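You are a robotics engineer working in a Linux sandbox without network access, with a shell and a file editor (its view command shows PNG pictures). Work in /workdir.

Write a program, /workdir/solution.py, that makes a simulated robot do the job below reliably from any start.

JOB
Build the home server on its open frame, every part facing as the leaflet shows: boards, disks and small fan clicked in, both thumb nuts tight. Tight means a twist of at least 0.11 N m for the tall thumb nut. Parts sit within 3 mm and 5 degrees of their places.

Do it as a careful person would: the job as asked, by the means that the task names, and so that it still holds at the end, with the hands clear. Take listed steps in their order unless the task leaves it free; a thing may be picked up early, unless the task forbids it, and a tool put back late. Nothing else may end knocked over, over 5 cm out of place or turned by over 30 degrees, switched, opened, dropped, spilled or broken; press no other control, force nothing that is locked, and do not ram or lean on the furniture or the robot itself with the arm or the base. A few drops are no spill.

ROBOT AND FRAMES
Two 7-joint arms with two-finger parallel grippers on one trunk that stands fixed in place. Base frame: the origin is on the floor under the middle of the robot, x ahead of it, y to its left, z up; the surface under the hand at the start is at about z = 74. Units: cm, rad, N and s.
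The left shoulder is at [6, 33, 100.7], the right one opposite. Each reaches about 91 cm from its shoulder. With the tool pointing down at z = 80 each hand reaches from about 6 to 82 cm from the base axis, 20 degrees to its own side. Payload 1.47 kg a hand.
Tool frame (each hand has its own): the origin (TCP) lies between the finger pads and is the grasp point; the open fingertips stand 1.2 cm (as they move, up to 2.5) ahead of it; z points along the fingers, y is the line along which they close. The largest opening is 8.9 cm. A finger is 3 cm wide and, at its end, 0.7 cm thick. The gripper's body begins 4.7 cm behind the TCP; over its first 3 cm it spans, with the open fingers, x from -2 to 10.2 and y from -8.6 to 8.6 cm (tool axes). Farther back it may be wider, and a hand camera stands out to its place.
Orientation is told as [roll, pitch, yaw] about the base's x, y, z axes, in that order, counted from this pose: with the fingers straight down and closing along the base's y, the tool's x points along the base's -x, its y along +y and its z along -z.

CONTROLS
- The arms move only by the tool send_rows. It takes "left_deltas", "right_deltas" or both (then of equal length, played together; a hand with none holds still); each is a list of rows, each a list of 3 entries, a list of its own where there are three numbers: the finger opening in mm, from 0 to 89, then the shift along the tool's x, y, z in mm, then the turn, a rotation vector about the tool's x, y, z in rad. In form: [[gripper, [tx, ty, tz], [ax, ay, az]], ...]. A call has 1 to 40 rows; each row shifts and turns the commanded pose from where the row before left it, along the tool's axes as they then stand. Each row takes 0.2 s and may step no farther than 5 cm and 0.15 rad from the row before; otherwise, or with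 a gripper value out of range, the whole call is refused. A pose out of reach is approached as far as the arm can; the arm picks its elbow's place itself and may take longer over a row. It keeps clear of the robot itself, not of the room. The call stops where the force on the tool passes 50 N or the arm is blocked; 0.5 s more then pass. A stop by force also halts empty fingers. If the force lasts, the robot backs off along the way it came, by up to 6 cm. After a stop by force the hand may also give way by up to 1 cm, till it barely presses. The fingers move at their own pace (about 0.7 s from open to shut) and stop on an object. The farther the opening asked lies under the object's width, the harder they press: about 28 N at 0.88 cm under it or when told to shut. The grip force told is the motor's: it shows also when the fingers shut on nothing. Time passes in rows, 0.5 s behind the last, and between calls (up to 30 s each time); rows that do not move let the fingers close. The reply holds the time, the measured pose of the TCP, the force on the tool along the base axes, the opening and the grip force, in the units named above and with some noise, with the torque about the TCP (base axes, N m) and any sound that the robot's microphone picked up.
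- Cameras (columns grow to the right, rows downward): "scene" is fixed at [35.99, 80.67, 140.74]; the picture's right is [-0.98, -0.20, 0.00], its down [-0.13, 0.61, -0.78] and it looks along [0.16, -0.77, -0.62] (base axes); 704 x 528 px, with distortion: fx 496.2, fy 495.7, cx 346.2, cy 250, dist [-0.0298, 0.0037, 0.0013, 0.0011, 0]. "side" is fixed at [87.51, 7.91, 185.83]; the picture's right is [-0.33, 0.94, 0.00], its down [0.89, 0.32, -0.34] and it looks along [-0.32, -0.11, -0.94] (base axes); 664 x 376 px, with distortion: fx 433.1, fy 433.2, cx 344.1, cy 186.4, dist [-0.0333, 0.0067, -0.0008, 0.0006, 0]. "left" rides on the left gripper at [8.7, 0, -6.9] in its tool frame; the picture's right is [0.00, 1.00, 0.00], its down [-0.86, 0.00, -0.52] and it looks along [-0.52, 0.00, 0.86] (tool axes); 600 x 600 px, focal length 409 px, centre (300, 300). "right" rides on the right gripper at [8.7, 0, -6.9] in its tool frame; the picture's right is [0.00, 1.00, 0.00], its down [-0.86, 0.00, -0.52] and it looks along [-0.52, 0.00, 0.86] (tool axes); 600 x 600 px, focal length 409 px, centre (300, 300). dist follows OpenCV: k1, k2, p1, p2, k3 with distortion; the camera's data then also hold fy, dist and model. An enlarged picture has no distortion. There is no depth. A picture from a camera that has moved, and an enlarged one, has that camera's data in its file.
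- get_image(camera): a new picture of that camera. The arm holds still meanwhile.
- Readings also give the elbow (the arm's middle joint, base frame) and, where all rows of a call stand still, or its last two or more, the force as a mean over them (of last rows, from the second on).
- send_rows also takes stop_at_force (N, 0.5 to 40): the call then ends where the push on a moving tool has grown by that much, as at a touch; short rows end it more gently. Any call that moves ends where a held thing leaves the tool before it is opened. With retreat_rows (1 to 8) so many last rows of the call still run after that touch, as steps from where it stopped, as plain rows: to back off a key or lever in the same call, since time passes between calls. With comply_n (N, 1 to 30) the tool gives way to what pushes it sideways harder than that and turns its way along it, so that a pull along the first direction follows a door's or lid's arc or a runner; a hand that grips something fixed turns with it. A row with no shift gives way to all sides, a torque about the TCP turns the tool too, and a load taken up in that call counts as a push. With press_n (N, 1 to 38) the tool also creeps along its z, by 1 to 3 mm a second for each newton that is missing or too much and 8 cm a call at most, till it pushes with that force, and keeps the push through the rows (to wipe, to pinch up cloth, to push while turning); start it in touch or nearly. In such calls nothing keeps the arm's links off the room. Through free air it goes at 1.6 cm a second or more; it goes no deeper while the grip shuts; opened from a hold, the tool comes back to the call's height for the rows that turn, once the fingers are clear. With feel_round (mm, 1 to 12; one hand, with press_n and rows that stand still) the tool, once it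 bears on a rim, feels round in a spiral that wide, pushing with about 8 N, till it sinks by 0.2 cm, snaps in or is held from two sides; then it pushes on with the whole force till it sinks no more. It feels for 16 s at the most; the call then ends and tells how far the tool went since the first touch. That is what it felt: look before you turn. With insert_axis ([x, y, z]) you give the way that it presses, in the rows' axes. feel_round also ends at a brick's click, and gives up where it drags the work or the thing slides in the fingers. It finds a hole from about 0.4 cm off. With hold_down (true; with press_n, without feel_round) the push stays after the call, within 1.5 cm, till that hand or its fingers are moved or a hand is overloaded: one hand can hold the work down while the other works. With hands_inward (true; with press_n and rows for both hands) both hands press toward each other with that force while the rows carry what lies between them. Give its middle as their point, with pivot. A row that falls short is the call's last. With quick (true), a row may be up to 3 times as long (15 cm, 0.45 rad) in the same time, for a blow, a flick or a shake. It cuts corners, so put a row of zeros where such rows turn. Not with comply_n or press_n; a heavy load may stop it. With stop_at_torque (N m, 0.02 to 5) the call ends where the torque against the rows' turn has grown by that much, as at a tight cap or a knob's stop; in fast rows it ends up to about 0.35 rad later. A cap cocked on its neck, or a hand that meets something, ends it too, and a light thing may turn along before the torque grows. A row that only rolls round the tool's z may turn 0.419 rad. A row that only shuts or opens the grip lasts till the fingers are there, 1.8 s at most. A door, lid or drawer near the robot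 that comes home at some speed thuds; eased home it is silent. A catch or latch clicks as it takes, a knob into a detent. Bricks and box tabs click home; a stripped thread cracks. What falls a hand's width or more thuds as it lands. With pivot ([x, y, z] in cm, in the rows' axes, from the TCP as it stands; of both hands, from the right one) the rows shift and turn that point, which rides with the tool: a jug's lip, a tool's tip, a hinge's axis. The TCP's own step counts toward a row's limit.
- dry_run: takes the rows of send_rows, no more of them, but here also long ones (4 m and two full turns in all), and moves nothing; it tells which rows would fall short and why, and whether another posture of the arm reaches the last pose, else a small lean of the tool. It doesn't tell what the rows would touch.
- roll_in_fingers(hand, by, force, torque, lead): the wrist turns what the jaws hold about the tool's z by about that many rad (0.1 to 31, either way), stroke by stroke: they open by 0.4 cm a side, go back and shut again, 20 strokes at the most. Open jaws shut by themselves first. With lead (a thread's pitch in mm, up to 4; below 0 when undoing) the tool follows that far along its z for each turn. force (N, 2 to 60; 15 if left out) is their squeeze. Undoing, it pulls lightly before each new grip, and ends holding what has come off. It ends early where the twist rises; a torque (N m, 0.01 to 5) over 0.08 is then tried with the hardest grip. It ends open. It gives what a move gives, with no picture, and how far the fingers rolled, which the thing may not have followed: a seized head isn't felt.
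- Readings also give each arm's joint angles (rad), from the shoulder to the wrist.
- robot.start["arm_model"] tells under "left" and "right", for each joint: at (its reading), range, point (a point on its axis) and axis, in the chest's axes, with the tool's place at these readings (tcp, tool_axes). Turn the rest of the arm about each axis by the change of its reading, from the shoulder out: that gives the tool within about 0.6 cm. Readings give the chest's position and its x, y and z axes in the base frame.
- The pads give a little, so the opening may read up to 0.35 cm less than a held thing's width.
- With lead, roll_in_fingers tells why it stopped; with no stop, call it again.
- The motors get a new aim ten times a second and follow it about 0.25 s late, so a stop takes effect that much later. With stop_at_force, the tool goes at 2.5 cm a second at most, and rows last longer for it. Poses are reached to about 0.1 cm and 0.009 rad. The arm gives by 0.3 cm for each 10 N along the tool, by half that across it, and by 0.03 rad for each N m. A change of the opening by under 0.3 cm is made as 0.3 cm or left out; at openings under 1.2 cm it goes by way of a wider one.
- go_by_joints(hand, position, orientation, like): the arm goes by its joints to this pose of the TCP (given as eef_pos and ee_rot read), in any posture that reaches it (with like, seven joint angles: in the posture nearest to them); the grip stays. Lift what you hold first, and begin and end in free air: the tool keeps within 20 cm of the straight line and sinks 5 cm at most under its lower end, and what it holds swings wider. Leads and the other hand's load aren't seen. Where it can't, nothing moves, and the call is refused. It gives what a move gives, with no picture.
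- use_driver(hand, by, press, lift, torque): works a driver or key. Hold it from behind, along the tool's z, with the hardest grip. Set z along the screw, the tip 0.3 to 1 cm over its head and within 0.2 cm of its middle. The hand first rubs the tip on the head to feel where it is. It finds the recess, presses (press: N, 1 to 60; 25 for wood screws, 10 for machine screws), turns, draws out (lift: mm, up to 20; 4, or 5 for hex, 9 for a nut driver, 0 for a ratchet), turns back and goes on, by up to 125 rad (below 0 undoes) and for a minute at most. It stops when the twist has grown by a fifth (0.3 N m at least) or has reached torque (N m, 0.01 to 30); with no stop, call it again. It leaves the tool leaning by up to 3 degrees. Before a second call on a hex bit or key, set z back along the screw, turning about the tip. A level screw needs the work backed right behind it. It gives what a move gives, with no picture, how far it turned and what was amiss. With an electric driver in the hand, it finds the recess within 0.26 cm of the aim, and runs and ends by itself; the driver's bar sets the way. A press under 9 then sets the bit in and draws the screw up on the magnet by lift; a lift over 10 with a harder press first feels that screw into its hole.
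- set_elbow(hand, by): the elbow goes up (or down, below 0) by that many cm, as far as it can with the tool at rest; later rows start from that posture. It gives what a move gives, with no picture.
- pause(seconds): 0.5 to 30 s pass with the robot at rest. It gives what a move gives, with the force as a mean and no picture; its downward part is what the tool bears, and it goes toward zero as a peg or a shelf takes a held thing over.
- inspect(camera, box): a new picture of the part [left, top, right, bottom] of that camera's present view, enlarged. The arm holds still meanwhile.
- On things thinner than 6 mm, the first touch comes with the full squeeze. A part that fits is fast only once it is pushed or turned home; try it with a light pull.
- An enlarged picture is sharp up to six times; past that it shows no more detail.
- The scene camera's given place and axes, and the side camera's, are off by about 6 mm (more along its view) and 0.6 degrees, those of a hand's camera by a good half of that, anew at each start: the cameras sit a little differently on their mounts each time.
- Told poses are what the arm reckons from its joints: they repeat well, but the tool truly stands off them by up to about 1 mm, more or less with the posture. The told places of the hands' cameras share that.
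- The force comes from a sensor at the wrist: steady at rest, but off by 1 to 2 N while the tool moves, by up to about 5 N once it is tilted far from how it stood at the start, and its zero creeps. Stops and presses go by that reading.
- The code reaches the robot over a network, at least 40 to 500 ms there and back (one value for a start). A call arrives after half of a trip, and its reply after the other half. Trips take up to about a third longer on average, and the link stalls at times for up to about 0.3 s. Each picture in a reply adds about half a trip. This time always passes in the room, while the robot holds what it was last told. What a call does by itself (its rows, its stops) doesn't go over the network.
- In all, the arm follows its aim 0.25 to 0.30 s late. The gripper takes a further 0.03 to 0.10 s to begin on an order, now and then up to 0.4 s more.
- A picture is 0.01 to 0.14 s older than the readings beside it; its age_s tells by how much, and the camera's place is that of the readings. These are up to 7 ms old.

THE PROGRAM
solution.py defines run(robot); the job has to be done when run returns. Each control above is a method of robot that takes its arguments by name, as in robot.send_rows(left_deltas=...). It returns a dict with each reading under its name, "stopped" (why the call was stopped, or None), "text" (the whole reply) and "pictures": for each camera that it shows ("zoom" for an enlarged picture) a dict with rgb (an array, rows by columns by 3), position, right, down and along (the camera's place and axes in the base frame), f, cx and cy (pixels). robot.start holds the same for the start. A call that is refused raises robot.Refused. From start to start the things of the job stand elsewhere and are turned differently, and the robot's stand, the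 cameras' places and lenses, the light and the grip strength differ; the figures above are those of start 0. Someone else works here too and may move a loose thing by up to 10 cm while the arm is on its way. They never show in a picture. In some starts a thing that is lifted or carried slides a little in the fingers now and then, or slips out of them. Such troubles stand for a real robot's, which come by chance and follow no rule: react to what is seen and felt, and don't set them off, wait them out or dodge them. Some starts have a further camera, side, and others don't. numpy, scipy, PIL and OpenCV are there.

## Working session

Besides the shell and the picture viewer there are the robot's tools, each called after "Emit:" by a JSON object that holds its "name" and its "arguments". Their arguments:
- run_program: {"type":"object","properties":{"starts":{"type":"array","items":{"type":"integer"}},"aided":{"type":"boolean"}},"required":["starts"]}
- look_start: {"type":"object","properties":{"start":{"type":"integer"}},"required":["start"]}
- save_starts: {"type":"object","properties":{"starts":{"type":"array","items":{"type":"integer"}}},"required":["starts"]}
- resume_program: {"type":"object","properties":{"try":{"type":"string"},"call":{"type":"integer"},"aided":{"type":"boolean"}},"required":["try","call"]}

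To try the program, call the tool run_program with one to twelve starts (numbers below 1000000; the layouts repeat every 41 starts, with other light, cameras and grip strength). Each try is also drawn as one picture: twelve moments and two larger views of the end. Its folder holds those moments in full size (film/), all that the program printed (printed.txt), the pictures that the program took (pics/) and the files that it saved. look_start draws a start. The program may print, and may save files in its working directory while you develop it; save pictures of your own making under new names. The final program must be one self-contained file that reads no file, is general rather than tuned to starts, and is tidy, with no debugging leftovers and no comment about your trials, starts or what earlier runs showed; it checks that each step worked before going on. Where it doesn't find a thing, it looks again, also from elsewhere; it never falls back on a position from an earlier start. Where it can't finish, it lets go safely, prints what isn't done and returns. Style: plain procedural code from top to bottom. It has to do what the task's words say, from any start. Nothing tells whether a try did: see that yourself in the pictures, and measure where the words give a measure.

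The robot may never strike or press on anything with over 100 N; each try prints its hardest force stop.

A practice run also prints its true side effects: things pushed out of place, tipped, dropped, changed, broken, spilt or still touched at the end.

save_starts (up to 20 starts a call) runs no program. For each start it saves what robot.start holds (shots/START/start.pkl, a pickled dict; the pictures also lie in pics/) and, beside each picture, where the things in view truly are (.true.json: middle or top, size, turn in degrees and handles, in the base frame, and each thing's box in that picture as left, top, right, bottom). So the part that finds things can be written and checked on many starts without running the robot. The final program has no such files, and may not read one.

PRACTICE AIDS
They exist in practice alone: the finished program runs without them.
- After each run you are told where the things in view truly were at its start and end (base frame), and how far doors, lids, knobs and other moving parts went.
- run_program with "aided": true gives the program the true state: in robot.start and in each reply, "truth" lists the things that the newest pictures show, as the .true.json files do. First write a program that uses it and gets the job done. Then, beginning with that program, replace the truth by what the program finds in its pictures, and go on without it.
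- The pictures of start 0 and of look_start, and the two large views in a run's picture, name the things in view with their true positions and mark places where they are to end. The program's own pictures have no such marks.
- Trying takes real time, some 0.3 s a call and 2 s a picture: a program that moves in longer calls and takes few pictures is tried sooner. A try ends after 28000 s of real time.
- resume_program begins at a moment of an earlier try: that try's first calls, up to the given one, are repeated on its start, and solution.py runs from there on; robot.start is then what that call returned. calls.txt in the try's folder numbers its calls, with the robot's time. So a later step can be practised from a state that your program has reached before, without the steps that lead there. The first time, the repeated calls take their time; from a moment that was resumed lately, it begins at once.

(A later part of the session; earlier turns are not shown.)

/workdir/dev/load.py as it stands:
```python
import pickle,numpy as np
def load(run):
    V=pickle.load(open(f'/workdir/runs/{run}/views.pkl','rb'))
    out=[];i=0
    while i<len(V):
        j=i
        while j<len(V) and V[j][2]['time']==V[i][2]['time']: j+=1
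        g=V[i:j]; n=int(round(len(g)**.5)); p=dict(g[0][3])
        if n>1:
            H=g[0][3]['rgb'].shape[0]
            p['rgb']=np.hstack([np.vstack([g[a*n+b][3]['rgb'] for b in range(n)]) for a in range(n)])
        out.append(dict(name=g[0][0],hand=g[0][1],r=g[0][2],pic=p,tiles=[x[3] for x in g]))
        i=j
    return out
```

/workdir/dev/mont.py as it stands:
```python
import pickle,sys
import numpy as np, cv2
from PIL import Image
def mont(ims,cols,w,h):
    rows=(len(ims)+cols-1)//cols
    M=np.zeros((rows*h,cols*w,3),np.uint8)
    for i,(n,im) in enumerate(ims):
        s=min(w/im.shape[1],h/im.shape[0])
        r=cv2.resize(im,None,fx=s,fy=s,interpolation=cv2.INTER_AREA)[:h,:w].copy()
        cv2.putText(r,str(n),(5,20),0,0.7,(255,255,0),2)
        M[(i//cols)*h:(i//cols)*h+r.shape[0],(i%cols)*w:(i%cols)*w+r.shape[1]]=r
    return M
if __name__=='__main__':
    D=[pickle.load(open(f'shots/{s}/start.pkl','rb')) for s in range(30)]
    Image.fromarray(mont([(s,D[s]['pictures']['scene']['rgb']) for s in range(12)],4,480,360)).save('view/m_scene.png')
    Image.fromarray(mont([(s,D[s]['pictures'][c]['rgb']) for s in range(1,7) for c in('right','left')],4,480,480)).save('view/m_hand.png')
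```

```bash
cd /workdir && cat src/60_grips.py src/65_planning.py src/45_clearance.py src/40_kinematics.py
```

```text
# ---------------------------------------------------------------- ways to hold a part

# For each part, the boxes that may be gripped: x, y and z range, the axes along which the fingers
# may close, how deep they reach, the most they may lean (degrees), and a cost.
GRIP_PLACES = {
    'board': [((-8.5, -6.1), (-4.45, 6.75), (0.16, 3.35), 'x', 2.4, 30, 0)],
    'processor': [((-1.95, 1.95), (-1.95, 1.95), (0, 0.7), 'xy', 0.42, 0, 0)],
    'memory': [((-0.35, 0.35), (-6.65, 6.65), (0.6, 3.4), 'x', 1.4, 45, 0),
               ((-0.35, 0.35), (-6.65, 6.65), (0, 3.4), 'z', 0.6, 15, 1)],
    'cooler': [((-2.78, 2.78), (-2.55, 2.55), (0.8, 3.55), 'x', 1.9, 45, 0),
               ((-2.78, 2.78), (-2.55, 2.55), (0.8, 3.2), 'y', 1.4, 45, 0.5),
               ((-2.78, 2.78), (-2.55, 2.55), (0, 3.3), 'z', 2.0, 45, 2)],
    'nut': [((-0.82, 0.82), (-0.82, 0.82), (2.8, 4.2), 'x', 1.5, 45, 0)],
    'small fan': [((-2.5, 2.5), (-2.5, 2.5), (0, 1.4), 'xy', 0.9, 30, 0)],
    'card': [((-1.8, 2.4), (-0.62, 0.62), (2.2, 5.6), 'y', 2.0, 45, 0),
             ((-4.0, 4.0), (-0.62, 0.62), (0, 5.6), 'z', 1.1, 60, 0)],
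    'disk': [((-0.35, 0.35), (-5.0, 5.0), (0, 7.0), 'x', 2.2, 45, 0),
             ((-0.35, 0.35), (-5.0, 5.0), (0, 7.0), 'z', 0.6, 15, 1)],
    'power supply': [((-2.0, 2.0), (-7.5, 7.5), (0, 8.15), 'x', 3.4, 60, 0),
                     ((-2.0, 2.0), (-7.5, 7.5), (0, 8.15), 'z', 3.0, 45, 1)],
    'large fan': [((-4.0, 4.0), (-1.25, 1.25), (0, 8.0), 'y', 2.6, 45, 0),
                  ((-4.0, 4.0), (-1.25, 1.25), (0, 8.0), 'xz', 2.6, 45, 0.2)],
    'frame': [((x, x + 1.1), (7.7, 10.9), (PLATE, 3.4), 'xy', 1.8, 45, 0) for x in (-14.35, -6.75, -4.35, 3.25)]
    + [((11.4, 16.2), (y, y + 1.5), (PLATE, 2.4), 'x', 1.2, 45, 0) for y in (-10.4, 3.9)],
}
FINGER_HALF = 1.6
HEAVY = ('board', 'power supply')


def loose(width):
    """The opening with which the fingers come and go."""
    return min(width + 0.9, OPEN)


def variants(kind):
    """The turns about its upright axis that leave a part as it was."""
    count = SYMMETRY.get(kind, 1)
    return [turn(0, 0, 2 * np.pi * k / count) for k in range(count)]


def tool_at_tip(tip, closing, down, lean, opening):
    """The tool pose whose fingers lean about their closing axis and reach down as far as 'tip'."""
    side = np.cross(closing, down)
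    along = np.cos(lean) * down + np.sin(lean) * side
    aside = np.clip(lean / 0.78, -1, 1) * np.cos(lean) * side - abs(np.sin(lean)) * down
    return pose(tip + FINGER_HALF * aside - fingertip(opening) * along,
                np.column_stack([np.cross(closing, along), closing, along]))


def square_grips(kind):
    """Grips with the pads flat on a part: tool pose in the part's axes, width, way down and cost."""
    for *ranges, axes, depth, most, cost in GRIP_PLACES[kind]:
        middle, size = np.mean(ranges, 1), np.ptp(ranges, axis=1)
        for closing, down, flip, sign, deep in itertools.product(axes, range(3), (1, -1), (1, -1), (1, 0.66)):
            closing = 'xyz'.index(closing)
            if down == closing or (deep < 1 and depth * deep < 0.85) or (deep < 1 and kind == 'nut'):
                continue
            free, way = 3 - closing - down, sign * np.eye(3)[down]
            count = int(max(size[free] / 2 - 0.8, 0) // 1.2)
            for offset, lean in itertools.product(range(-count, count + 1), range(-most, most + 1, 15)):
                tip = middle + way * (min(depth, size[down] - 0.2) * deep - size[down] / 2) + 1.2 * offset * np.eye(3)[free]
                lever = (tip - SHAPES[kind]['middle'])[free] / (1.7 if kind in HEAVY else 4.0)
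                yield dict(T=tool_at_tip(tip, flip * np.eye(3)[closing], way, np.radians(lean), size[closing]),
                           width=size[closing], down=way, cost=cost + (lean / 60) ** 2 + lever ** 2 + 1 - deep)


def tipping_grips():
    """Grips across the top of a power supply that stands too far off for a square one: it tips into them."""
    for tilt, flip, offset in itertools.product(np.radians(np.r_[-42:0:6, 6:43:6]), (1, -1), (0, -3, 3)):
        along, closing = np.array([np.sin(tilt), 0, -np.cos(tilt)]), np.array([np.cos(tilt), 0, np.sin(tilt)])
        width = (4.0 + 2.0 * abs(np.sin(tilt))) / np.cos(tilt)
        tip = np.sign(tilt) * (np.array([2.0, 0, 0]) - closing * width / 2) + [0, offset, 8.15] + 2.0 * along
        tipped = dict(T=tool_at_tip(np.array([0, offset, 6.15]), [flip, 0, 0], -UP, 0, 4.0), width=4.0)
        yield dict(T=tool_at_tip(tip, flip * closing, along, 0, width), width=width, down=-UP, then=tipped,
                   cost=5 + (tilt / 0.3) ** 2 + abs(offset))


def grips_on(kind):
    """All ways to hold a part in which the open hand is clear of it."""
    found, itself = list(square_grips(kind)), [thing(kind, np.eye(4))]
    for width in {grip['width'] for grip in found}:
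        same = [grip for grip in found if grip['width'] == width]
        for opening in (width + 0.25, loose(width)):
            for grip, gap in zip(same, clearance(hand_shape(opening), [grip['T'] for grip in same], itself)):
                grip['cost'] += 0 if gap > 0.03 else np.inf
    found = [grip for grip in found if np.isfinite(grip['cost'])]
    if kind == 'nut':
        return [dict(grip, T=spin @ grip['T'], down=apply(spin, grip['down'])) for grip in found for spin in variants(kind)[:6]]
    return found + list(tipping_grips() if kind == 'power supply' else [])


def as_held(grip):
    return grip.get('then', grip)


def hover_over(T):
    return backed(T, 3.0) @ shift(0, 0, -4.0)


def pose_costs(job, hand, poses, widths, things):
    """What it costs a hand to come down to each pose and leave it again; infinite where it cannot."""
    model, wrists = job[hand]['model'], poses[:, :3, 3] - 25 * poses[:, :3, 2]
    costs = np.where(wrists[:, 2] > TABLE + 13, (np.arccos(np.clip(-poses[:, 2, 2], -1, 1)) / 0.9) ** 2, np.inf)
    costs[np.linalg.norm(wrists - model['points'][0], axis=1) > 80] = np.inf
    for path in (poses, raised(poses, 8.0), hover_over(poses)):
        alive = np.flatnonzero(np.isfinite(costs))
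        if len(alive):
            joints, reached = postures(model, path[alive])
            costs[alive] += np.where(reached, strain(joints), np.inf)
    for width in set(widths):
        for path, opening, heed in [(poses, width, 0.5), (poses, loose(width), 1), (backed(poses, 1.5), loose(width), 0.5),
                                    (backed(poses, 3.0), loose(width), 0.5), (hover_over(poses), loose(width), 0.5)]:
            alive, form = np.flatnonzero(np.isfinite(costs) & (widths == width)), hand_shape(opening)
            gaps = clearance(form, path[alive], things + job['bounds'][1:], 0.8)
            clear = (gaps > 0.02) & (clearance(form, path[alive], job['bounds'][:1], 0.8) > 0.02)
            costs[alive] += np.where(clear, heed * 2 * (0.8 - gaps) ** 2, np.inf)
    return costs


# ---------------------------------------------------------------- planning a part's way

REGRIP = 3.0
ON_FACE, ON_BACK, UPRIGHT = turn(np.pi / 2, 0, 0), turn(-np.pi / 2, 0, 0), np.eye(4)
ON_LEFT, ON_RIGHT, UPSIDE_DOWN = turn(0, -np.pi / 2, 0), turn(0, np.pi / 2, 0), turn(np.pi, 0, 0)
ALL_SIDES = [UPRIGHT, ON_FACE, ON_BACK, ON_LEFT, ON_RIGHT, UPSIDE_DOWN]

# How a part stands on the table so that the next grip can take it to its seat, and how else it may rest.
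STANDS = {'card': [ON_LEFT], 'memory': [], 'disk': []}
RESTS = {'card': [ON_FACE, ON_BACK], 'memory': [ON_LEFT, ON_RIGHT], 'disk': [ON_LEFT, ON_RIGHT], 'board': [UPRIGHT],
         'nut': [UPRIGHT, ON_FACE], 'processor': [UPRIGHT, UPSIDE_DOWN], 'small fan': [UPRIGHT, UPSIDE_DOWN]}

# A way is a cost and its legs. A leg is a hand, its grip and the pose to which it brings the part.
NO_WAY = (np.inf, [])


def cheapest(*ways):
    return min([NO_WAY, *ways], key=lambda way: way[0])


def cost_table(job, hand, item, poses, grips, slope=0.3):
    """The cost of holding a part with each grip (columns) at each of its poses (rows).
    'slope' is how far from level the fingers may close."""
    if not len(poses) or not grips:
        return np.full((len(poses), len(grips)), np.inf)
    tools = np.asarray(poses)[:, None] @ np.array([grip['T'] for grip in grips])
    usable = np.abs(tools[..., 2, 1]) < slope
    widths = np.broadcast_to([grip['width'] for grip in grips], usable.shape)
    costs = np.full(usable.shape, np.inf)
    costs[usable] = pose_costs(job, hand, tools[usable], widths[usable], without(job['things'], item))
    return costs


def shortlist(grips, costs, each=2):
    """The cheapest few usable grips for each direction of the hand, with their costs."""
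    chosen, counts = [], {}
    for index in np.argsort(costs)[:np.isfinite(costs).sum()]:
        key = tuple(np.round(grips[index]['T'][:3, 1:3].ravel(), 1) + 0)
        counts[key] = counts.get(key, 0) + 1
        if counts[key] <= each:
            chosen.append(index)
    return [grips[index] for index in chosen], costs[chosen]


def fit_for_seat(item, grip):
    """A nut has to be held along its axis to be turned."""
    return item['kind'] != 'nut' or grip['T'][2, 2] < -0.998


def ways_to_take(job, item):
    """For each hand, the grips that come down on a part as it lies, and their costs."""
    grips = [grip for grip in job['grips'][item['kind']] if (item['T'][:3, :3] @ grip['down'])[2] < -0.6]
    return {hand: (grips, cost_table(job, hand, item, [item['T']], grips, 0.75)[0] + [grip['cost'] for grip in grips])
            for hand in HANDS}


def ways_to_seat(job, item, goals):
    """For each hand, the grips with which it can fit a part in, and their costs at each goal."""
    grips = [grip for grip in job['grips'][item['kind']] if fit_for_seat(item, grip) and as_held(grip) is grip]
    return {hand: (grips, cost_table(job, hand, item, goals, grips) + [grip['cost'] for grip in grips]) for hand in HANDS}


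def spots(job, item, rests):
    """Poses on the bare table, within easy reach, in which a part can be put down in one of these ways."""
    (rows, columns), others = table_area(job), without(job['things'], item)
    room = cv2.distanceTransform(np.uint8(job['bare']), cv2.DIST_L2, 5) * CELL
    places = np.stack(np.meshgrid(rows, columns, [0], indexing='ij'), 3)[::8, ::8].reshape(-1, 3)
    free = np.minimum(room[::8, ::8].ravel(), clearance(shape(box('unknown', 0.1, 0.1, (TABLE + 0.1, TABLE + 9))),
                                                        [pose(place) for place in places], others, 9))
    reach = np.array([np.linalg.norm((places - job[hand]['model']['points'][0])[:, :2], axis=1) for hand in HANDS])
    merit, found = np.where(free > 3, free, -99) - 0.3 * np.maximum(np.abs(reach - 55) - 8, 0).sum(0), []
    for _ in range(9):
        place = places[merit.argmax()]
        merit[np.linalg.norm(places - place, axis=1) < 9] = -999
        for rest, yaw in itertools.product(rests, range(0, 360, 30)):
            T = pose(place) @ turn(0, 0, np.radians(yaw)) @ resting(item['kind'], rest)
            cells = (apply(T, corners(item['shape']))[:, :2] - [rows[0], columns[0]]) / CELL
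            if room[tuple(np.clip(cells, 0, np.array(room.shape) - 1).astype(int).T)].min() > 1.0:
                found.append(T)
    gaps = clearance(item['shape'], found, others)
    return [T for T, gap in zip(found, gaps) if gap > 1.5]


def carries(job, item, takes, poses, onward=0.0):
    """The cheapest way for one hand to bring a part to one of the poses, with the cost of going on from there."""
    ways, onward = [], np.broadcast_to(onward, len(poses))
    poses, onward = [T for T, cost in zip(poses, onward) if np.isfinite(cost)], onward[np.isfinite(onward)]
    for hand, (grips, costs) in takes.items():
        table = cost_table(job, hand, item, poses, [as_held(grip) for grip in grips]) + costs + onward[:, None]
        ways += [(cost, [(hand, grip, T)]) for T, row in zip(poses, table) for grip, cost in zip(grips, row)]
    return cheapest(*ways)


def onward_costs(job, item, stands, seatings):
    """For each pose on the table, the least cost of carrying the part on to its seat."""
    least = np.full(len(stands), np.inf)
    for hand, (grips, table) in seatings.items():
        grips, costs = shortlist(grips, table.min(0), 1)
        least = np.minimum(least, (cost_table(job, hand, item, stands, grips[:12]) + costs[:12]).min(1, initial=np.inf))
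    return least


def meeting(job, item, giver, giving, taking):
    """The cost and the pose in mid-air at which two hands best hold a part with these grips."""
    inward = [0, -1, 0] if giver == 'left' else [0, 1, 0]
    facing = pose(axes=Rotation.align_vectors([inward], [giving['T'][:3, 2] - taking['T'][:3, 2]])[0].as_matrix())
    poses = [shift(job['table'][0] + ahead, y, TABLE + 17) @ turn(0, roll, 0) @ facing @ shift(*-item['shape']['middle'])
             for ahead in (9, 17) for y in (-10, 0, 10) for roll in np.radians(range(0, 360, 20))]
    costs = (cost_table(job, giver, item, poses, [giving], 2) + cost_table(job, other_hand(giver), item, poses, [taking], 2))[:, 0]
    return costs.min(), poses[costs.argmin()]


def hand_overs(job, item, takes, seatings, goals):
    """The cheapest way in which one hand picks a part up and the other takes it from there to its seat."""
    ways = []
    for giver in HANDS:
        taker, pairs = other_hand(giver), []
        grips, table = seatings[taker]
        for index in np.flatnonzero(np.isfinite(table.min(0))):
            taking, (givings, costs) = grips[index], shortlist(*takes[giver], 12)
            there = [thing('hand', taking['T'] @ shift(0, 0, -back), hand_shape(loose(taking['width']))) for back in (0, 3, 7)]
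            for giving, cost in zip(givings, costs):
                if as_held(giving) is giving and giving['T'][:3, 2] @ taking['T'][:3, 2] < 0.3:
                    pairs.append((cost + table[:, index].min(), giving, taking, there, goals[table[:, index].argmin()]))
        clear = []
        for cost, giving, taking, there, goal in sorted(pairs, key=lambda pair: pair[0])[:1500]:
            gap = clearance(hand_shape(loose(giving['width'])), [giving['T'], giving['T'] @ shift(0, 0, -3)], there, 2.0).min()
            if gap > 0.3:
                clear.append((cost + 2 * (2.0 - gap), giving, taking, goal))
        for cost, giving, taking, goal in sorted(clear, key=lambda pair: pair[0])[:10]:
            extra, T = meeting(job, item, giver, giving, taking)
            ways.append((cost + extra, [(giver, giving, T), (taker, taking, goal)]))
    return cheapest(*ways)


def plan(job, item, goals, regrip):
    """The legs of the best next carry of a part toward one of the goals: straight there, to a stand on the table
    (at the cost 'regrip'), from hand to hand, or to any place within the reach of both hands."""
    takes, kind = ways_to_take(job, item), item['kind']
    way = carries(job, item, {hand: shortlist(grips, np.where([fit_for_seat(item, grip) for grip in grips], costs, np.inf), 8)
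                              for hand, (grips, costs) in takes.items()}, goals)
    few = {hand: shortlist(*each) for hand, each in takes.items()}
    if way[0] > regrip + 0.5:
        stands, seatings = spots(job, item, STANDS.get(kind, [UPRIGHT])), ways_to_seat(job, item, goals)
        way = cheapest(way, carries(job, item, few, stands, regrip + onward_costs(job, item, stands, seatings)))
        if not way[1] and kind not in ('nut', 'card'):
            way = hand_overs(job, item, takes, seatings, goals)
    if not way[1]:
        stands = spots(job, item, RESTS.get(kind, ALL_SIDES))
        way = carries(job, item, few, stands, [6 * (1 - T[2, 2]) for T in stands])
    note('plan', kind, round(way[0], 1), *[(h, g['T'][:3, 2], g['T'][:3, 3], round(float(g['width']), 1), T[:3, 3]) for h, g, T in way[1]]) #D
    if not way[1]:
        raise Trouble('there is no way to take hold of the %s' % kind)
    return way[1]


# ---------------------------------------------------------------- keeping clear of things

def box_gaps(poses, first, second):
    """The least gap between two sets of boxes (middles, halves), for poses of the first in the second."""
    axes, own = np.broadcast_to(np.eye(3), (len(poses), 3, 3)), poses[:, :3, :3].transpose(0, 2, 1)
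    crossed = np.cross(axes[:, :, None], own[:, None]).reshape(-1, 9, 3)
    axes = np.concatenate([axes, own, unit(crossed + 1e-7)], 1)
    own = axes @ poses[:, :3, :3]
    apart = (own @ first[0].T + axes @ poses[:, :3, 3:])[..., None] - (axes @ second[0].T)[:, :, None]
    reach = (np.abs(own) @ first[1].T)[..., None] + (np.abs(axes) @ second[1].T)[:, :, None]
    return (np.abs(apart) - reach).max(1).min((1, 2))


def clearance(form, poses, things, enough=3.0):
    """For each pose of a shape, its gap to the nearest of the things; below 0 they overlap."""
    poses = np.asarray(poses).reshape(-1, 4, 4)
    least = np.full(len(poses), enough)
    for item in things:
        local, pair = inverse(item['T']) @ poses, (form, item['shape'])
        rough = box_gaps(local, *[(each['middle'][None], each['half'][None]) for each in pair])
        near = np.flatnonzero((rough < least) & (least > -0.3))
        boxes = [((each['high'] + each['low']) / 2, (each['high'] - each['low']) / 2) for each in pair]
        for some in np.array_split(near, len(near) // 200 + 1) if len(near) else []:
            least[some] = np.minimum(least[some], box_gaps(local[some], *boxes))
    return least


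def corners(form):
    """The corners of all of a shape's boxes."""
    ends = np.array(np.meshgrid([0, 1], [0, 1], [0, 1])).reshape(3, -1).T
    return np.where(ends[:, None], form['high'], form['low']).reshape(-1, 3)


# ---------------------------------------------------------------- the arms' kinematics

TOOL_DOWN = np.diag([-1.0, 1.0, -1.0])
EASY_POSTURE = np.array([0.0, 0.0, 0.0, 1.9, 0.0, 1.2, 0.0])
JOINT_MARGIN = 0.16


def arm_model(reading, hand):
    told = reading['arm_model'][hand]
    chest = pose(reading['chest position'], np.array(reading['chest axes']).T)
    axes = unit(np.array(told['axis']) @ chest[:3, :3].T)
    tool = pose(told['tcp'], Rotation.from_matrix(np.array(told['tool_axes']).T).as_matrix())
    return dict(at=np.array(told['at']), limits=np.array(told['range']).T + [[JOINT_MARGIN], [-JOINT_MARGIN]],
                points=apply(chest, told['point']), axes=axes, tool=chest @ tool,
                skews=np.array([np.cross(np.eye(3), axis) for axis in axes]))


def forward(model, joints):
    """Tool poses, and points on and directions of the joints' axes, for rows of joint angles."""
    T = np.tile(np.eye(4), (len(joints), 1, 1))
    link, points, axes = T.copy(), [], []
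    for angle, point, axis, skew in zip((joints - model['at']).T, model['points'], model['axes'], model['skews']):
        points.append(T[:, :3, :3] @ point + T[:, :3, 3])
        axes.append(T[:, :3, :3] @ axis)
        angle = angle[:, None, None]
        link[:, :3, :3] = np.eye(3) + np.sin(angle) * skew + (1 - np.cos(angle)) * (skew @ skew)
        link[:, :3, 3] = point - link[:, :3, :3] @ point
        T = T @ link
    return T @ model['tool'], np.stack(points, 1), np.stack(axes, 1)


def postures(model, goals, start=None):
    """Elbow-up joint angles for tool poses, and whether they reach them with the wrist not bent back."""
    goals = np.asarray(goals)
    low, high = model['limits']
    if start is None:
        wrist = goals[:, :3, 3] - 18 * goals[:, :3, 2] - model['points'][0]
        joints = np.tile(EASY_POSTURE, (len(goals), 1))
        joints[:, 0] = np.arctan2(wrist[:, 1], wrist[:, 0]) * model['axes'][0, 2]
    else:
        joints = np.broadcast_to(start, (len(goals), 7)).copy()
    for count in range(24):
        T, points, axes = forward(model, joints)
        twist = Rotation.from_matrix(goals[:, :3, :3] @ T[:, :3, :3].transpose(0, 2, 1)).as_rotvec()
        if count == 0 and start is None:
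            joints[:, 6] = wrapped(np.sum(twist * axes[:, 6], 1))
            continue
        error = np.hstack([goals[:, :3, 3] - T[:, :3, 3], 25 * twist])
        jacobian = np.concatenate([np.cross(axes, T[:, None, :3, 3] - points), 25 * axes], 2)
        free = count < 8 and start is None
        if not free:
            pull = np.einsum('nji,ni->nj', jacobian, error)
            jacobian *= ~((joints <= low) & (pull < 0) | (joints >= high) & (pull > 0))[..., None]
        ease = -joints * [0, 0, 0.4, 0, 0.2, 0, 0] * (count < 16)
        square = jacobian.transpose(0, 2, 1) @ jacobian + (1.0 + 0.5 * np.sum(error ** 2, 1))[:, None, None] * np.eye(6)
        rest = error - np.einsum('nji,nj->ni', jacobian, ease)
        joints += ease + (jacobian @ np.linalg.solve(square, rest[..., None]))[..., 0]
        joints = np.c_[np.clip(joints, low, high)[:, :6], wrapped(joints[:, 6])] if free else np.clip(joints, low, high)
    return joints, (np.linalg.norm(error, axis=1) < 0.1) & (joints[:, 5] > -0.1)


def strain(joints):
    """A cost for postures with the elbow nearly straight or folded, or the wrist near its limits."""
    over = np.maximum([1.1 - joints[:, 3], joints[:, 3] - 2.4, 0.5 - joints[:, 5], np.abs(joints[:, 6]) - 2.7], 0)
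    return np.where(joints[:, 3] > 0.5, [2, 6, 4, 4] @ over ** 2, np.inf)
```

```bash
cd /workdir && cat dev/spy.py dev/x2.py dev/lib.py dev/r1.py
```

```text
import pickle,base64,zlib,time
np.set_printoptions(precision=2,suppress=True,linewidth=250)
STATE=dict(calls=0,t=0,snaps=0)
def note(*a):
    with open('log.txt','a') as f: print('%d %.0f'%(STATE['calls'],STATE['t']),*a,file=f)
def told_pose(item):
    T=item['T']; return '%s yaw %.1f tilt %.1f'%(middle_of(item),np.degrees(np.arctan2(T[1,0],T[0,0])),np.degrees(np.arccos(np.clip(T[2,2],-1,1))))
def told_change(A,B):
    return '(%.2f %.2f %.2f | %.1f %.1f %.1f)'%(*(B[:3,3]-A[:3,3]),*np.degrees(rotation_vector(B@inverse(A))))
def snap(job,name,view,items):
    im=view['rgb'].copy()
    for it in items:
        L=outline(view,it,job['things'])
        if len(L['points'])<1: continue
        o,s=find_edges(view,L,0.1)
        ok=(s*(np.abs(o)<2*(0.6/L['scale']+0.008)[:,None]+0.02)).max(1)>0.12
        for p,k in zip(L['pixels'],ok): cv2.circle(im,(int((p[0]-.5)*16),int((p[1]-.5)*16)),18,(0,255,0) if k else (255,0,255),-1,cv2.LINE_AA,4)
    cv2.imwrite('s%03d_%s.jpg'%(STATE['calls'],name.replace(' ','_')),im[...,::-1])
    keep=lambda t:dict(kind=t['kind'],T=t['T'])
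    pickle.dump(dict(view=dict({k:view[k] for k in('T','f','centre','hand')},png=cv2.imencode('.png',view['rgb'])[1]),tools={h:(tool(job,h),opening_of(job,h)) for h in HANDS},items=[keep(t) for t in items],things=[keep(t) for t in job['things']]),open('v%03d.pkl'%STATE['calls'],'wb'))
def keep_views(job,views,suspect):
    keep=lambda t:dict(kind=t['kind'],T=t['T'])
    V=[dict({k:v[k] for k in('T','f','centre','hand')},png=cv2.imencode('.png',v['rgb'])[1],hands=v['hands']) for v in views]
    pickle.dump(dict(views=V,job={k:v for k,v in job.items() if k not in('robot','grips','now')},suspect=suspect),open('w%03d.pkl'%STATE['calls'],'wb'))
class Spy:
    def __init__(s,r): s.r=r; s.start=r.start; s.Refused=r.Refused
    def __getattr__(s,name):
        def call(**k):
            STATE['calls']+=1
            try: rep=getattr(s.r,name)(**k)
            except s.Refused as e: note('REFUSED',name,e); STATE['calls']-=1; raise
            STATE['t']=rep.get('time',STATE['t'])
            extra=[l for l in rep['text'].split('\n') if not l.startswith(('time','left_','right_','chest'))]
            h=k.get('hand') or k.get('camera') or ('left' if 'left_deltas' in k else 'right')
            with open('calls.log','a') as f: print(STATE['calls'],STATE['t'],name,h,{a:(len(b) if a.endswith('deltas') else np.round(b,2).tolist() if not isinstance(b,str) else b) for a,b in k.items() if a not in('hand','camera','like')},*[rep.get(h+x) for x in('_eef_pos','_wrist_force','_moment','_gripper_width')],rep.get('stopped'),'|',' / '.join(extra),file=f)
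            return rep
        return call
def checkpoint(job):
    pickle.dump(dict({k:v for k,v in job.items() if k not in('robot','grips')},now={k:v for k,v in job['now'].items() if k not in('pictures','truth')},STATE=STATE),open('c%03d.pkl'%STATE['calls'],'wb')); note('CHECKPOINT')
SAVED=None
def resume(robot):
    if SAVED is None: return None
    job=pickle.loads(zlib.decompress(base64.b64decode(SAVED))); STATE.update(job.pop('STATE'))
    job.update(robot=Spy(robot),grips={kind: grips_on(kind) for kind in GRIP_PLACES})
    for it in job['things']+job['loose']:
        if it['kind'] in SHAPES: it['shape']=SHAPES[it['kind']]
    return job
def run(robot):
    job=resume(robot)
    try:
        if job is None:
            job=begin(Spy(robot)); job['steps']=leaflet_steps(); take_stock(job)
        while job['steps']:
            checkpoint(job); mount(job,job['steps'][0]); job['steps'].pop(0)
    except Trouble as e: print('Stopped',e); note('STOPPED',e)
    free_hands(job)
    for h in HANDS: park(job,h)
    print('left:',[s['kind'] for s in job['steps']])
import glob,sys,pickle,json,time
sys.path.insert(0,'/workdir/dev')
def note(*a): pass
def snap(*a,**k): pass
def keep_views(*a): pass
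_s=open('/workdir/dev/spy.py').read(); exec(_s[_s.index('def told_pose'):_s.index('def snap')])
for _f in sorted(glob.glob('/workdir/src/*.py')): exec(compile(open(_f).read(),_f,'exec'))
from PIL import Image
from load import load
from mont import mont
from tab import truth
np.set_printoptions(precision=3,suppress=True,linewidth=200)
KIND={'open computer frame':'frame','motherboard':'board','processor':'processor','red memory stick':'memory','copper cooler':'cooler','tall thumb nut':'nut','small orange fan':'small fan','network card':'card','blue disk':'disk','power supply':'power supply','large case fan':'large fan','slotted parts holder':'holder'}
def mkview(p,r=None,hand=None):
    R=np.column_stack([p['right'],p['down'],p['along']]); R=Rotation.from_matrix(R).as_matrix()
    v=dict(T=pose(p['position'],R),f=p['f'],centre=np.array([p['cx'],p['cy']]),rgb=p['rgb'],log=np.log(p['rgb'].astype(np.float32)+8),hands=[])
    if r is not None:
        Tt=pose(r[hand+'_eef_pos'],Rotation.from_euler('xyz',r[hand+'_ee_rot']).as_matrix()@np.diag([-1.,1,-1]))
        v['hands']=[thing('hand',Tt,hand_shape(r[hand+'_gripper_width'],0.35))]
    return v
def true_things(s):
    out=[]
    for t in truth(s):
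        k=KIND.get(t['name'])
        if not k: continue
        R=turn(0,0,np.radians(t['yaw']))
        if k=='nut' or (k=='card' and t['tilt']>45): R=R@turn(np.pi/2,0,0)
        it=thing(k,R); it['T']=pose(np.array(t['centre'])-R[:3,:3]@it['shape']['middle'],R[:3,:3])
        if k=='frame': it['T'][2,3]=74
        it['truth']=t
        out.append(it)
    return out
def draw(view,items,others,reach=0.1,size=None):
    im=view['rgb'].copy()
    for it in items:
        L=outline(view,it,others)
        if len(L['points'])<1: continue
        o,s=find_edges(view,L,reach)
        ok=(s*(np.abs(o)<2*(0.6/L['scale']+0.008)[:,None]+0.02)).max(1)>0.12
        for p,k in zip(L['pixels'],ok):
            cv2.circle(im,(int((p[0]-.5)*16),int((p[1]-.5)*16)),int(14*max(1,im.shape[0]/700)),(0,255,0) if k else (255,0,255),-1,cv2.LINE_AA,4)
    return im
def save(name,ims,cols,w,h=None):
    Image.fromarray(mont(ims,cols,w,h or w)).save(f'/workdir/view/{name}.png')
def undist(p):
    K=np.array([[p['f'],0,p['cx']-.5],[0,p.get('fy',p['f']),p['cy']-.5],[0,0,1]]); K2=K.copy(); K2[1,1]=p['f']
    q=dict(p); q['rgb']=cv2.undistort(p['rgb'],K,np.array(p.get('dist',[0]*5),float),None,K2); return q
def start_of(s): return pickle.load(open(f'/workdir/shots/{s}/start.pkl','rb'))
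def survey_of(run):
    d=pickle.load(open(f'/workdir/runs/{run}/survey.pkl','rb'))
    for v in d['views']: v['log']=np.log(v['rgb'].astype(np.float32)+8)
    return d
def vload(run,n):
    d=pickle.load(open(f'/workdir/runs/{run}/v{n:03d}.pkl','rb')); v=dict(d['view']); v['rgb']=cv2.imdecode(v.pop('png'),1); v['log']=np.log(v['rgb'].astype(np.float32)+8)
    v['hands']=[thing('hand',T,hand_shape(w,0.3)) for T,w in d['tools'].values()]; v['tool'],v['opening']=d['tools'][v['hand']]
    things=[thing(t['kind'],t['T']) for t in d['things']]
    items=[next((w for w in things if w['kind']==t['kind'] and np.allclose(w['T'],t['T'])),None) or thing(t['kind'],t['T']) for t in d['items']]
    return v,items,things
from lib import *
def ck(run,n):
    job=pickle.load(open(f'/workdir/runs/{run}/c{n:03d}.pkl','rb')); job['grips']={k:grips_on(k) for k in GRIP_PLACES}; return job
if __name__=='__main__':
  for run,n in(('013_start7',197),('013_start26',221),('013_start26',179)):
    job=ck(run,n); item=[p for p in job['parts'] if p['kind']=='nut'][0]; level_nut(item)
    kind,seat,_,_=job['todo'][0]
    goals=[job['frame']['T']@seat@v for v in variants('nut')]
    c,hand,grip,T=plan(job,item,goals,3)
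    job[hand].update({'held':item,'in hand':inverse(grip['T'])}); job['now'][hand+'_gripper_width']=1.64
    h=raised(item['T']@grip['T'],7); tool_is_at(job,hand,h); job['now'][hand+'_joint angles']=postures(job[hand]['model'],[h])[0][0]
    leave,joints,arrive=route(job,hand,raised(T,3)@grip['T'])
    first=postures(job[hand]['model'],[leave],joints_of(job,hand))[0][0]
    print(run,job['table'],first,joints,sep='\n')
    Q=first+np.linspace(0,1,9)[:,None]*(joints[-1]-first)
    TT,P,_=forward(job[hand]['model'],Q)
    for t,p in zip(TT,P): print(t[:3,3],t[:3,2],t[:3,0],'wrist',p[5])
```

```bash
cd /workdir && for s in 5 8 13 16 20 0 2 26; do echo "=== $s"; grep -n -A22 -m2 "plan memory" runs/014_start$s/log.txt | grep -E "plan memory|touch|felt|pushed|tip|pressed|SHOVED|TROUBLE" | head -24 | cut -c1-170; done
```

```text
=== 5
48:95 216 plan memory 0.0 ('left', array([ 0.,  0., -1.]), array([0.  , 0.  , 4.47]), 0.7, array([49.81,  4.25, 75.86]))
56-113 251 touch (0.06 0.02 0.18 | -0.0 -0.1 -0.2) [0.  0.1 0.3] 0
57-114 253 pushed (0.08 0.02 0.16 | 0.1 -0.2 -0.1) [-2.6  0.9  9. ] 0
58-120 264 tip (0.03 0.01 0.16 | -0.0 -0.1 0.0) [ 0.2 -0.1  0.7] [-0.  0. -1.]
59-121 265 pressed 12 (0.04 -0.11 0.16 | 0.3 -0.1 0.0) [-1.9  1.2 11. ] 0
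60-122 267 pressed 22 (0.01 -0.03 0.05 | 0.2 0.1 0.0) [-3.1  3.  20.9] 1
62:123 271 plan memory 1.7 ('left', array([ 0., -0., -1.]), array([0.  , 0.  , 4.95]), 0.7, array([49.85,  1.82, 75.86]))
70-138 299 touch (0.01 0.02 0.17 | 0.3 0.2 -0.2) [0.1 0.3 0.6] 0
71-139 301 pushed (0.02 0.03 0.15 | -0.2 0.4 -0.3) [-1.9  0.6  8.3] 0
72-145 312 tip (0.06 -0.08 0.18 | 0.3 -0.1 0.0) [0.1 0.1 0.8] [-0.  0. -1.]
73-146 313 pressed 12 (0.08 -0.18 0.17 | 0.1 -0.3 -0.0) [-1.9  1.2 11.1] 0
74-147 315 pressed 22 (0.07 -0.21 0.15 | -0.2 -0.3 -0.0) [-2.8  1.1 21.3] 0
75-148 317 pressed 30 (0.04 -0.50 0.11 | -0.7 -0.6 -0.2) [-2.8 -0.7 29.3] 0
76-149 318 pressed 38 (0.07 -0.67 0.04 | -0.8 -0.2 -0.1) [-1.9 -1.3 37.3] 0
77-150 320 pressed 38 (0.07 -0.65 0.03 | -0.8 -0.2 -0.1) [-0.8 -0.6 38.3] 0
78-151 322 SHOVED (0.14 -0.78 0.12 | -0.9 -0.2 -0.1) [-0.6 -0.8  3.4] 0
79-152 324 TROUBLE memory the memory did not click
=== 8
48:99 218 plan memory 0.0 ('left', array([ 0., -0., -1.]), array([0.  , 0.  , 4.47]), 0.7, array([61.07, 17.31, 75.86]))
56-115 247 touch (-0.07 -0.06 0.18 | -0.3 0.3 0.0) [0.4 0.3 0.3] 0
57-116 249 pushed (-0.07 -0.06 0.17 | -0.6 0.4 0.1) [-0.6  1.1  8.1] 0
58-123 260 tip (-0.00 0.02 0.16 | 0.0 -0.3 0.1) [0.2 0.1 0.2] [-0. -0. -1.]
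59-124 262 pressed 12 (0.03 -0.10 0.12 | 0.0 -0.3 -0.0) [-1.6  0.2 11.4] 0
60-125 263 pressed 22 (0.02 -0.16 0.10 | -0.1 -0.3 -0.1) [-2.9  0.2 20.8] 0
61-126 265 pressed 30 (0.01 -0.28 0.07 | -0.2 -0.6 -0.1) [-1.3 -0.5 28.4] 0
62-127 266 pressed 38 (0.17 -0.35 0.04 | -0.3 -0.3 -0.2) [-0.8  0.3  3.2] 0
63-128 268 pressed 38 (0.37 -0.85 -0.02 | -0.7 -0.7 -0.5) [-5.4 -1.6 31.8] 0
64-129 269 SHOVED (0.48 -0.93 0.15 | -0.9 -0.5 -0.4) [-0.6 -0.5  4.3] 0
65-130 272 TROUBLE memory the memory did not click
80:164 330 plan memory 0.0 ('left', array([ 0., -0., -1.]), array([0.  , 0.  , 4.47]), 0.7, array([61.02, 17.3 , 75.86]))
88-180 385 touch (-0.02 -0.02 0.01 | -0.2 0.3 -0.0) [0.  0.9 0.1] 0
89-181 387 pushed (-0.03 -0.03 0.00 | -0.6 0.4 -0.0) [-1.2  1.1  8.1] 0
90-188 398 tip (0.05 -0.02 0.16 | -0.1 -0.4 -0.0) [0.4 0.2 0.4] [-0.  0. -1.]
91-189 400 pressed 12 (0.05 -0.05 0.14 | -0.2 -0.7 -0.0) [-3.4  1.  11.9] 0
92-190 401 pressed 22 (0.07 -0.06 0.13 | -0.2 -0.5 -0.0) [-2.6  1.1 20.7] 0
93-191 403 pressed 30 (0.06 -0.07 0.12 | -0.2 -0.7 -0.0) [-3.   0.9 29.6] 0
94-192 404 pressed 38 (0.04 0.01 0.04 | -0.2 -0.3 -0.0) [-1.9  2.  37. ] 1
96-193 407 plan memory 1.7 ('left', array([ 0., -0., -1.]), array([0.  , 0.  , 4.95]), 0.7, array([60.79, 19.7 , 75.86]))
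=== 13
75:148 338 plan memory 0.3 ('right', array([-0.  , -0.26, -0.97]), array([0.  , 0.12, 4.8 ]), 0.7, array([69.14,  2.07, 75.86]))
83-168 371 touch (-0.01 0.03 1.16 | 0.1 -0.2 0.0) [0.1 0.2 1. ] 0
84-169 388 felt (-0.17 0.04 0.86 | 0.3 -1.0 0.9) [-3.   6.4  6.1] 0
85-170 390 pushed (-0.16 0.05 0.84 | -0.1 -0.7 0.9) [-2.1  2.7  9.6] 0
91-177 398 touch (0.03 0.00 1.33 | 0.0 0.1 -0.0) [-0.2  0.1  0.9] 0
92-178 416 felt (-0.07 0.56 0.87 | -0.2 -1.4 -0.4) [0.7 5.3 5.9] 0
93-179 417 pushed (-0.06 0.55 0.87 | -0.2 -1.1 -0.5) [-3.1  2.  10.4] 0
118:232 501 plan memory 0.3 ('right', array([ 0.  , -0.26, -0.97]), array([0.  , 0.12, 4.8 ]), 0.7, array([69.1 ,  2.06, 75.86]))
126-247 556 touch (0.02 -0.12 0.26 | -0.1 0.1 -0.2) [0.3 0.  0.7] 0
127-248 557 pushed (0.04 -0.13 0.25 | -0.3 0.1 -0.1) [-2.9 -2.2  9.6] 0
128-255 569 tip (0.02 0.01 0.12 | -0.2 -0.0 -0.2) [ 0.5 -0.1  1.2] [ 0.26  0.02 -0.97]
129-256 570 pressed 12 (0.04 0.09 0.08 | 0.0 -0.4 -0.2) [-2.2 -1.1 11. ] 0
130-257 572 pressed 22 (0.02 0.12 0.05 | 0.2 -0.6 -0.2) [-2.2 -1.6 20. ] 0
131-258 573 pressed 30 (-0.01 0.02 -0.02 | 0.1 -0.3 -0.2) [-0.9 -1.2 27.2] 1
133-259 576 plan memory 2.2 ('right', array([ 0.,  0., -1.]), array([ 0.  , -1.2 ,  4.95]), 0.7, array([69.21, -0.31, 75.86]))
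=== 16
47:105 212 plan memory 0.0 ('right', array([ 0.,  0., -1.]), array([0.  , 0.  , 4.47]), 0.7, array([66.07, -0.66, 75.86]))
55-123 244 touch (0.02 -0.03 0.19 | 0.1 0.0 0.0) [-0.1 -0.6  0. ] 0
56-124 246 pushed (0.02 -0.05 0.18 | -0.0 -0.1 0.1) [-3.4 -1.8  9.4] 0
57-130 256 tip (0.07 0.04 0.21 | -0.0 -0.1 0.3) [-0.2 -0.5  0.6] [-0.  0. -1.]
58-131 257 pressed 12 (0.10 0.19 0.20 | 0.2 -0.3 0.3) [-3.8 -1.3 12.3] 0
59-132 259 pressed 22 (0.12 0.22 0.18 | 0.5 -0.2 0.0) [-2.7 -1.4 20.4] 0
60-133 260 pressed 30 (0.10 0.36 0.05 | 0.2 -0.4 0.2) [-1.8 -0.1 27.4] 0
61-134 262 pressed 38 (0.11 0.40 0.05 | 0.6 -0.4 0.3) [-1.8  0.  36.7] 0
62-135 263 pressed 38 (0.11 0.26 0.04 | 0.1 -0.2 0.3) [-1.8 -2.1 37.8] 1
64:136 266 plan memory 1.7 ('right', array([ 0., -0., -1.]), array([0.  , 0.  , 4.95]), 0.7, array([65.64, -2.99, 75.86]))
72-154 297 touch (-0.00 0.03 0.18 | 0.1 -0.2 -0.1) [0.2 0.  0.3] 0
73-155 298 pushed (-0.03 0.05 0.16 | 0.2 -0.1 -0.2) [-4.2 -2.1 10.6] 0
74-163 311 tip (-0.01 0.07 0.18 | 0.1 0.1 -0.2) [-0.1 -0.6  0.2] [-0.  0. -1.]
75-164 313 pressed 12 (0.01 0.22 0.18 | 0.4 -0.3 -0.1) [-2.7 -1.1 12. ] 0
76-165 314 pressed 22 (0.00 0.26 0.17 | 0.3 -0.6 -0.1) [-3.6 -1.3 21. ] 0
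77-166 316 pressed 30 (0.03 0.41 0.13 | 0.6 -0.6 0.0) [-3.1 -0.3 28.1] 0
78-167 317 pressed 38 (0.03 0.42 0.07 | 0.5 -0.5 -0.1) [-2.3 -0.3 36.6] 0
79-168 318 pressed 38 (0.03 0.39 0.06 | 0.2 -0.4 -0.1) [-1.  -0.9 37.7] 0
80-169 320 SHOVED (0.05 0.46 0.10 | 0.3 -0.2 0.0) [-1.7 -0.5  2.8] 0
81-170 323 TROUBLE memory the memory did not click
=== 20
77:172 326 plan memory 0.1 ('left', array([ 0., -0., -1.]), array([0.  , 0.  , 4.47]), 0.7, array([62.06, -0.84, 75.86]))
85-186 351 touch (-0.00 0.02 0.16 | 0.4 -0.4 -0.1) [-0.2 -0.3 -0.1] 0
86-187 352 pushed (-0.03 0.01 0.15 | 0.1 -0.2 0.0) [-0.9  0.8  7.7] 0
87-194 362 tip (0.02 -0.04 0.20 | -0.0 0.1 0.1) [-0.1  0.   0.3] [ 0. -0. -1.]
88-195 364 pressed 12 (0.01 -0.13 0.19 | -0.3 -0.1 -0.0) [-3.3  1.1 12.7] 0
89-196 365 pressed 22 (0.01 -0.15 0.18 | -0.5 -0.1 -0.1) [-2.9  1.2 20.3] 0
90-197 366 pressed 30 (0.01 -0.41 0.13 | -0.8 -0.6 -0.0) [-2.5 -0.5 28.1] 0
91-198 368 pressed 38 (0.08 -0.47 0.08 | -0.9 -0.3 -0.1) [-0.8 -0.6  2.2] 0
92-199 369 pressed 38 (0.34 -1.20 0.37 | -2.1 -0.8 -0.3) [-1.1 -0.6 -1.7] 0
93-200 373 SHOVED (0.30 -1.09 -1.73 | -1.7 -0.8 -0.3) [ 0.  -0.4 -0.7] 0
94-201 376 TROUBLE memory the memory did not click
109:234 420 plan memory inf
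110-234 420 TROUBLE memory there is no way to take hold of the memory
125-271 512 plan memory inf
126-271 512 TROUBLE memory there is no way to take hold of the memory
=== 0
48:100 234 plan memory 0.1 ('right', array([ 0., -0., -1.]), array([ 0.  , -1.2 ,  4.47]), 0.7, array([59.17, -3.39, 75.86]))
56-118 268 touch (-0.02 0.08 0.20 | 0.1 -0.1 -0.1) [0.2 0.2 0.3] 0
57-119 270 pushed (-0.04 0.09 0.19 | 0.5 0.1 -0.1) [-0.9 -0.1  7.8] 0
58-127 283 tip (0.07 -0.03 0.15 | 0.1 -0.1 0.2) [ 0.  -0.1  0.3] [-0. -0. -1.]
59-128 284 pressed 12 (0.09 0.07 0.12 | -0.0 -0.1 -0.1) [-2.4 -1.3 12.4] 0
60-129 286 pressed 22 (0.09 0.11 0.11 | -0.1 -0.3 -0.2) [-2.1 -1.3 20.8] 0
61-130 288 pressed 30 (0.03 0.25 0.02 | 0.1 -0.5 0.0) [-1.9 -0.4 27.1] 1
63:131 290 plan memory 1.8 ('right', array([ 0., -0., -1.]), array([ 0.  , -1.2 ,  4.95]), 0.7, array([58.95, -5.77, 75.86]))
71-150 324 touch (-0.04 -0.01 0.18 | -0.2 -0.2 0.2) [ 0.  -0.1  0.5] 0
72-151 325 pushed (-0.01 -0.01 0.16 | -0.2 -0.2 0.2) [-2.1 -1.7  9.4] 0
73-157 337 tip (0.02 0.01 0.14 | 0.0 0.1 0.1) [ 0.1 -0.3  0.9] [-0. -0. -1.]
74-158 338 pressed 12 (-0.01 0.10 0.13 | 0.2 -0.1 0.3) [-3.  -0.6 11.5] 0
75-159 340 pressed 22 (-0.04 0.02 0.00 | 0.2 0.1 0.1) [-5.2 -3.  21.3] 1
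85-180 381 touch (0.01 0.01 0.05 | -0.4 0.0 0.0) [ 0.4  0.2 -1.8] 0
=== 2
48:102 231 plan memory 0.0 ('right', array([ 0., -0., -1.]), array([0.  , 0.  , 4.47]), 0.7, array([65.47, -4.64, 75.86]))
56-122 267 touch (0.01 -0.05 0.17 | 0.1 -0.3 0.3) [0.  0.9 0.2] 0
57-123 269 pushed (-0.03 0.02 0.16 | 0.2 -0.2 0.3) [-4.1 -1.   9.5] 0
58-129 280 tip (0.04 0.01 0.17 | -0.1 0.0 -0.2) [-0.2  0.4  0.7] [-0.  0. -1.]
59-130 282 pressed 12 (0.05 0.05 0.14 | -0.0 -0.2 -0.3) [-4. -1. 12.] 0
60-131 284 pressed 22 (0.02 0.04 0.04 | -0.2 0.0 -0.3) [-3.6 -1.3 19.6] 1
62:132 286 plan memory 1.7 ('right', array([ 0.,  0., -1.]), array([0.  , 0.  , 4.95]), 0.7, array([65.54, -7.07, 75.86]))
70-151 317 touch (-0.04 0.04 0.45 | 0.3 0.1 -0.3) [-0.8  0.3  0. ] 0
71-152 326 felt (0.09 -0.14 0.13 | 0.8 0.8 -0.2) [ 0.4  0.7 -0.1] 0
72-153 328 pushed (0.00 -0.07 0.11 | 1.0 0.9 -0.1) [-1.2  0.3  8.7] 0
73-160 340 tip (0.01 0.04 0.19 | 0.2 0.2 -0.1) [-0.6  0.2  0.8] [-0.  0. -1.]
74-161 342 pressed 12 (0.05 0.10 0.16 | -0.2 -0.0 0.4) [-3.4 -0.5 12.3] 0
75-162 344 pressed 22 (0.04 0.13 0.15 | -0.2 -0.1 0.1) [-3.7 -0.5 21.1] 0
76-163 345 pressed 30 (-0.01 0.04 0.03 | 0.1 -0.3 0.2) [-2.8 -1.6 27.8] 1
=== 26
49:109 221 plan memory 0.0 ('left', array([ 0.,  0., -1.]), array([0.  , 0.  , 4.47]), 0.7, array([59.5 ,  7.61, 75.86]))
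57-124 245 touch (0.01 -0.05 0.19 | -0.1 0.0 0.1) [ 0.2  0.2 -0.3] 0
58-125 246 pushed (0.03 0.01 0.17 | 0.1 -0.1 0.0) [-1.9  1.7  9.6] 0
59-131 255 tip (-0.00 -0.10 0.21 | 0.0 -0.1 0.3) [0.  0.1 0.3] [-0.  0. -1.]
60-132 257 pressed 12 (-0.01 -0.08 0.19 | -0.1 -0.4 0.3) [-1.7  0.8 11.1] 0
61-133 258 pressed 22 (0.01 -0.12 0.18 | -0.2 -0.2 0.3) [-2.8  1.7 20.2] 0
62-134 260 pressed 30 (-0.03 -0.08 0.07 | 0.3 -0.4 0.2) [-3.2  2.2 28.3] 1
64:135 262 plan memory 1.7 ('left', array([ 0.,  0., -1.]), array([0.  , 0.  , 4.95]), 0.7, array([59.7 ,  5.22, 75.86]))
72-155 294 touch (0.01 -0.05 0.46 | 0.4 0.1 0.3) [-0.7  0.2  0.1] 0
73-156 303 felt (0.04 -0.24 0.15 | 0.9 -0.7 -0.1) [0.  0.1 0.4] 0
74-157 304 pushed (0.06 -0.17 0.15 | 1.0 -0.9 -0.2) [-3.4  1.9 10.7] 0
75-163 313 tip (0.01 -0.00 0.21 | 0.2 -0.1 -0.1) [-0.2  0.1  0.2] [-0.  0. -1.]
76-164 315 pressed 12 (0.06 -0.05 0.19 | 0.1 0.0 0.2) [-2.3  0.8 11.7] 0
77-165 316 pressed 22 (0.00 -0.05 0.08 | -0.1 -0.2 0.0) [-4.4  2.1 20.2] 1
```

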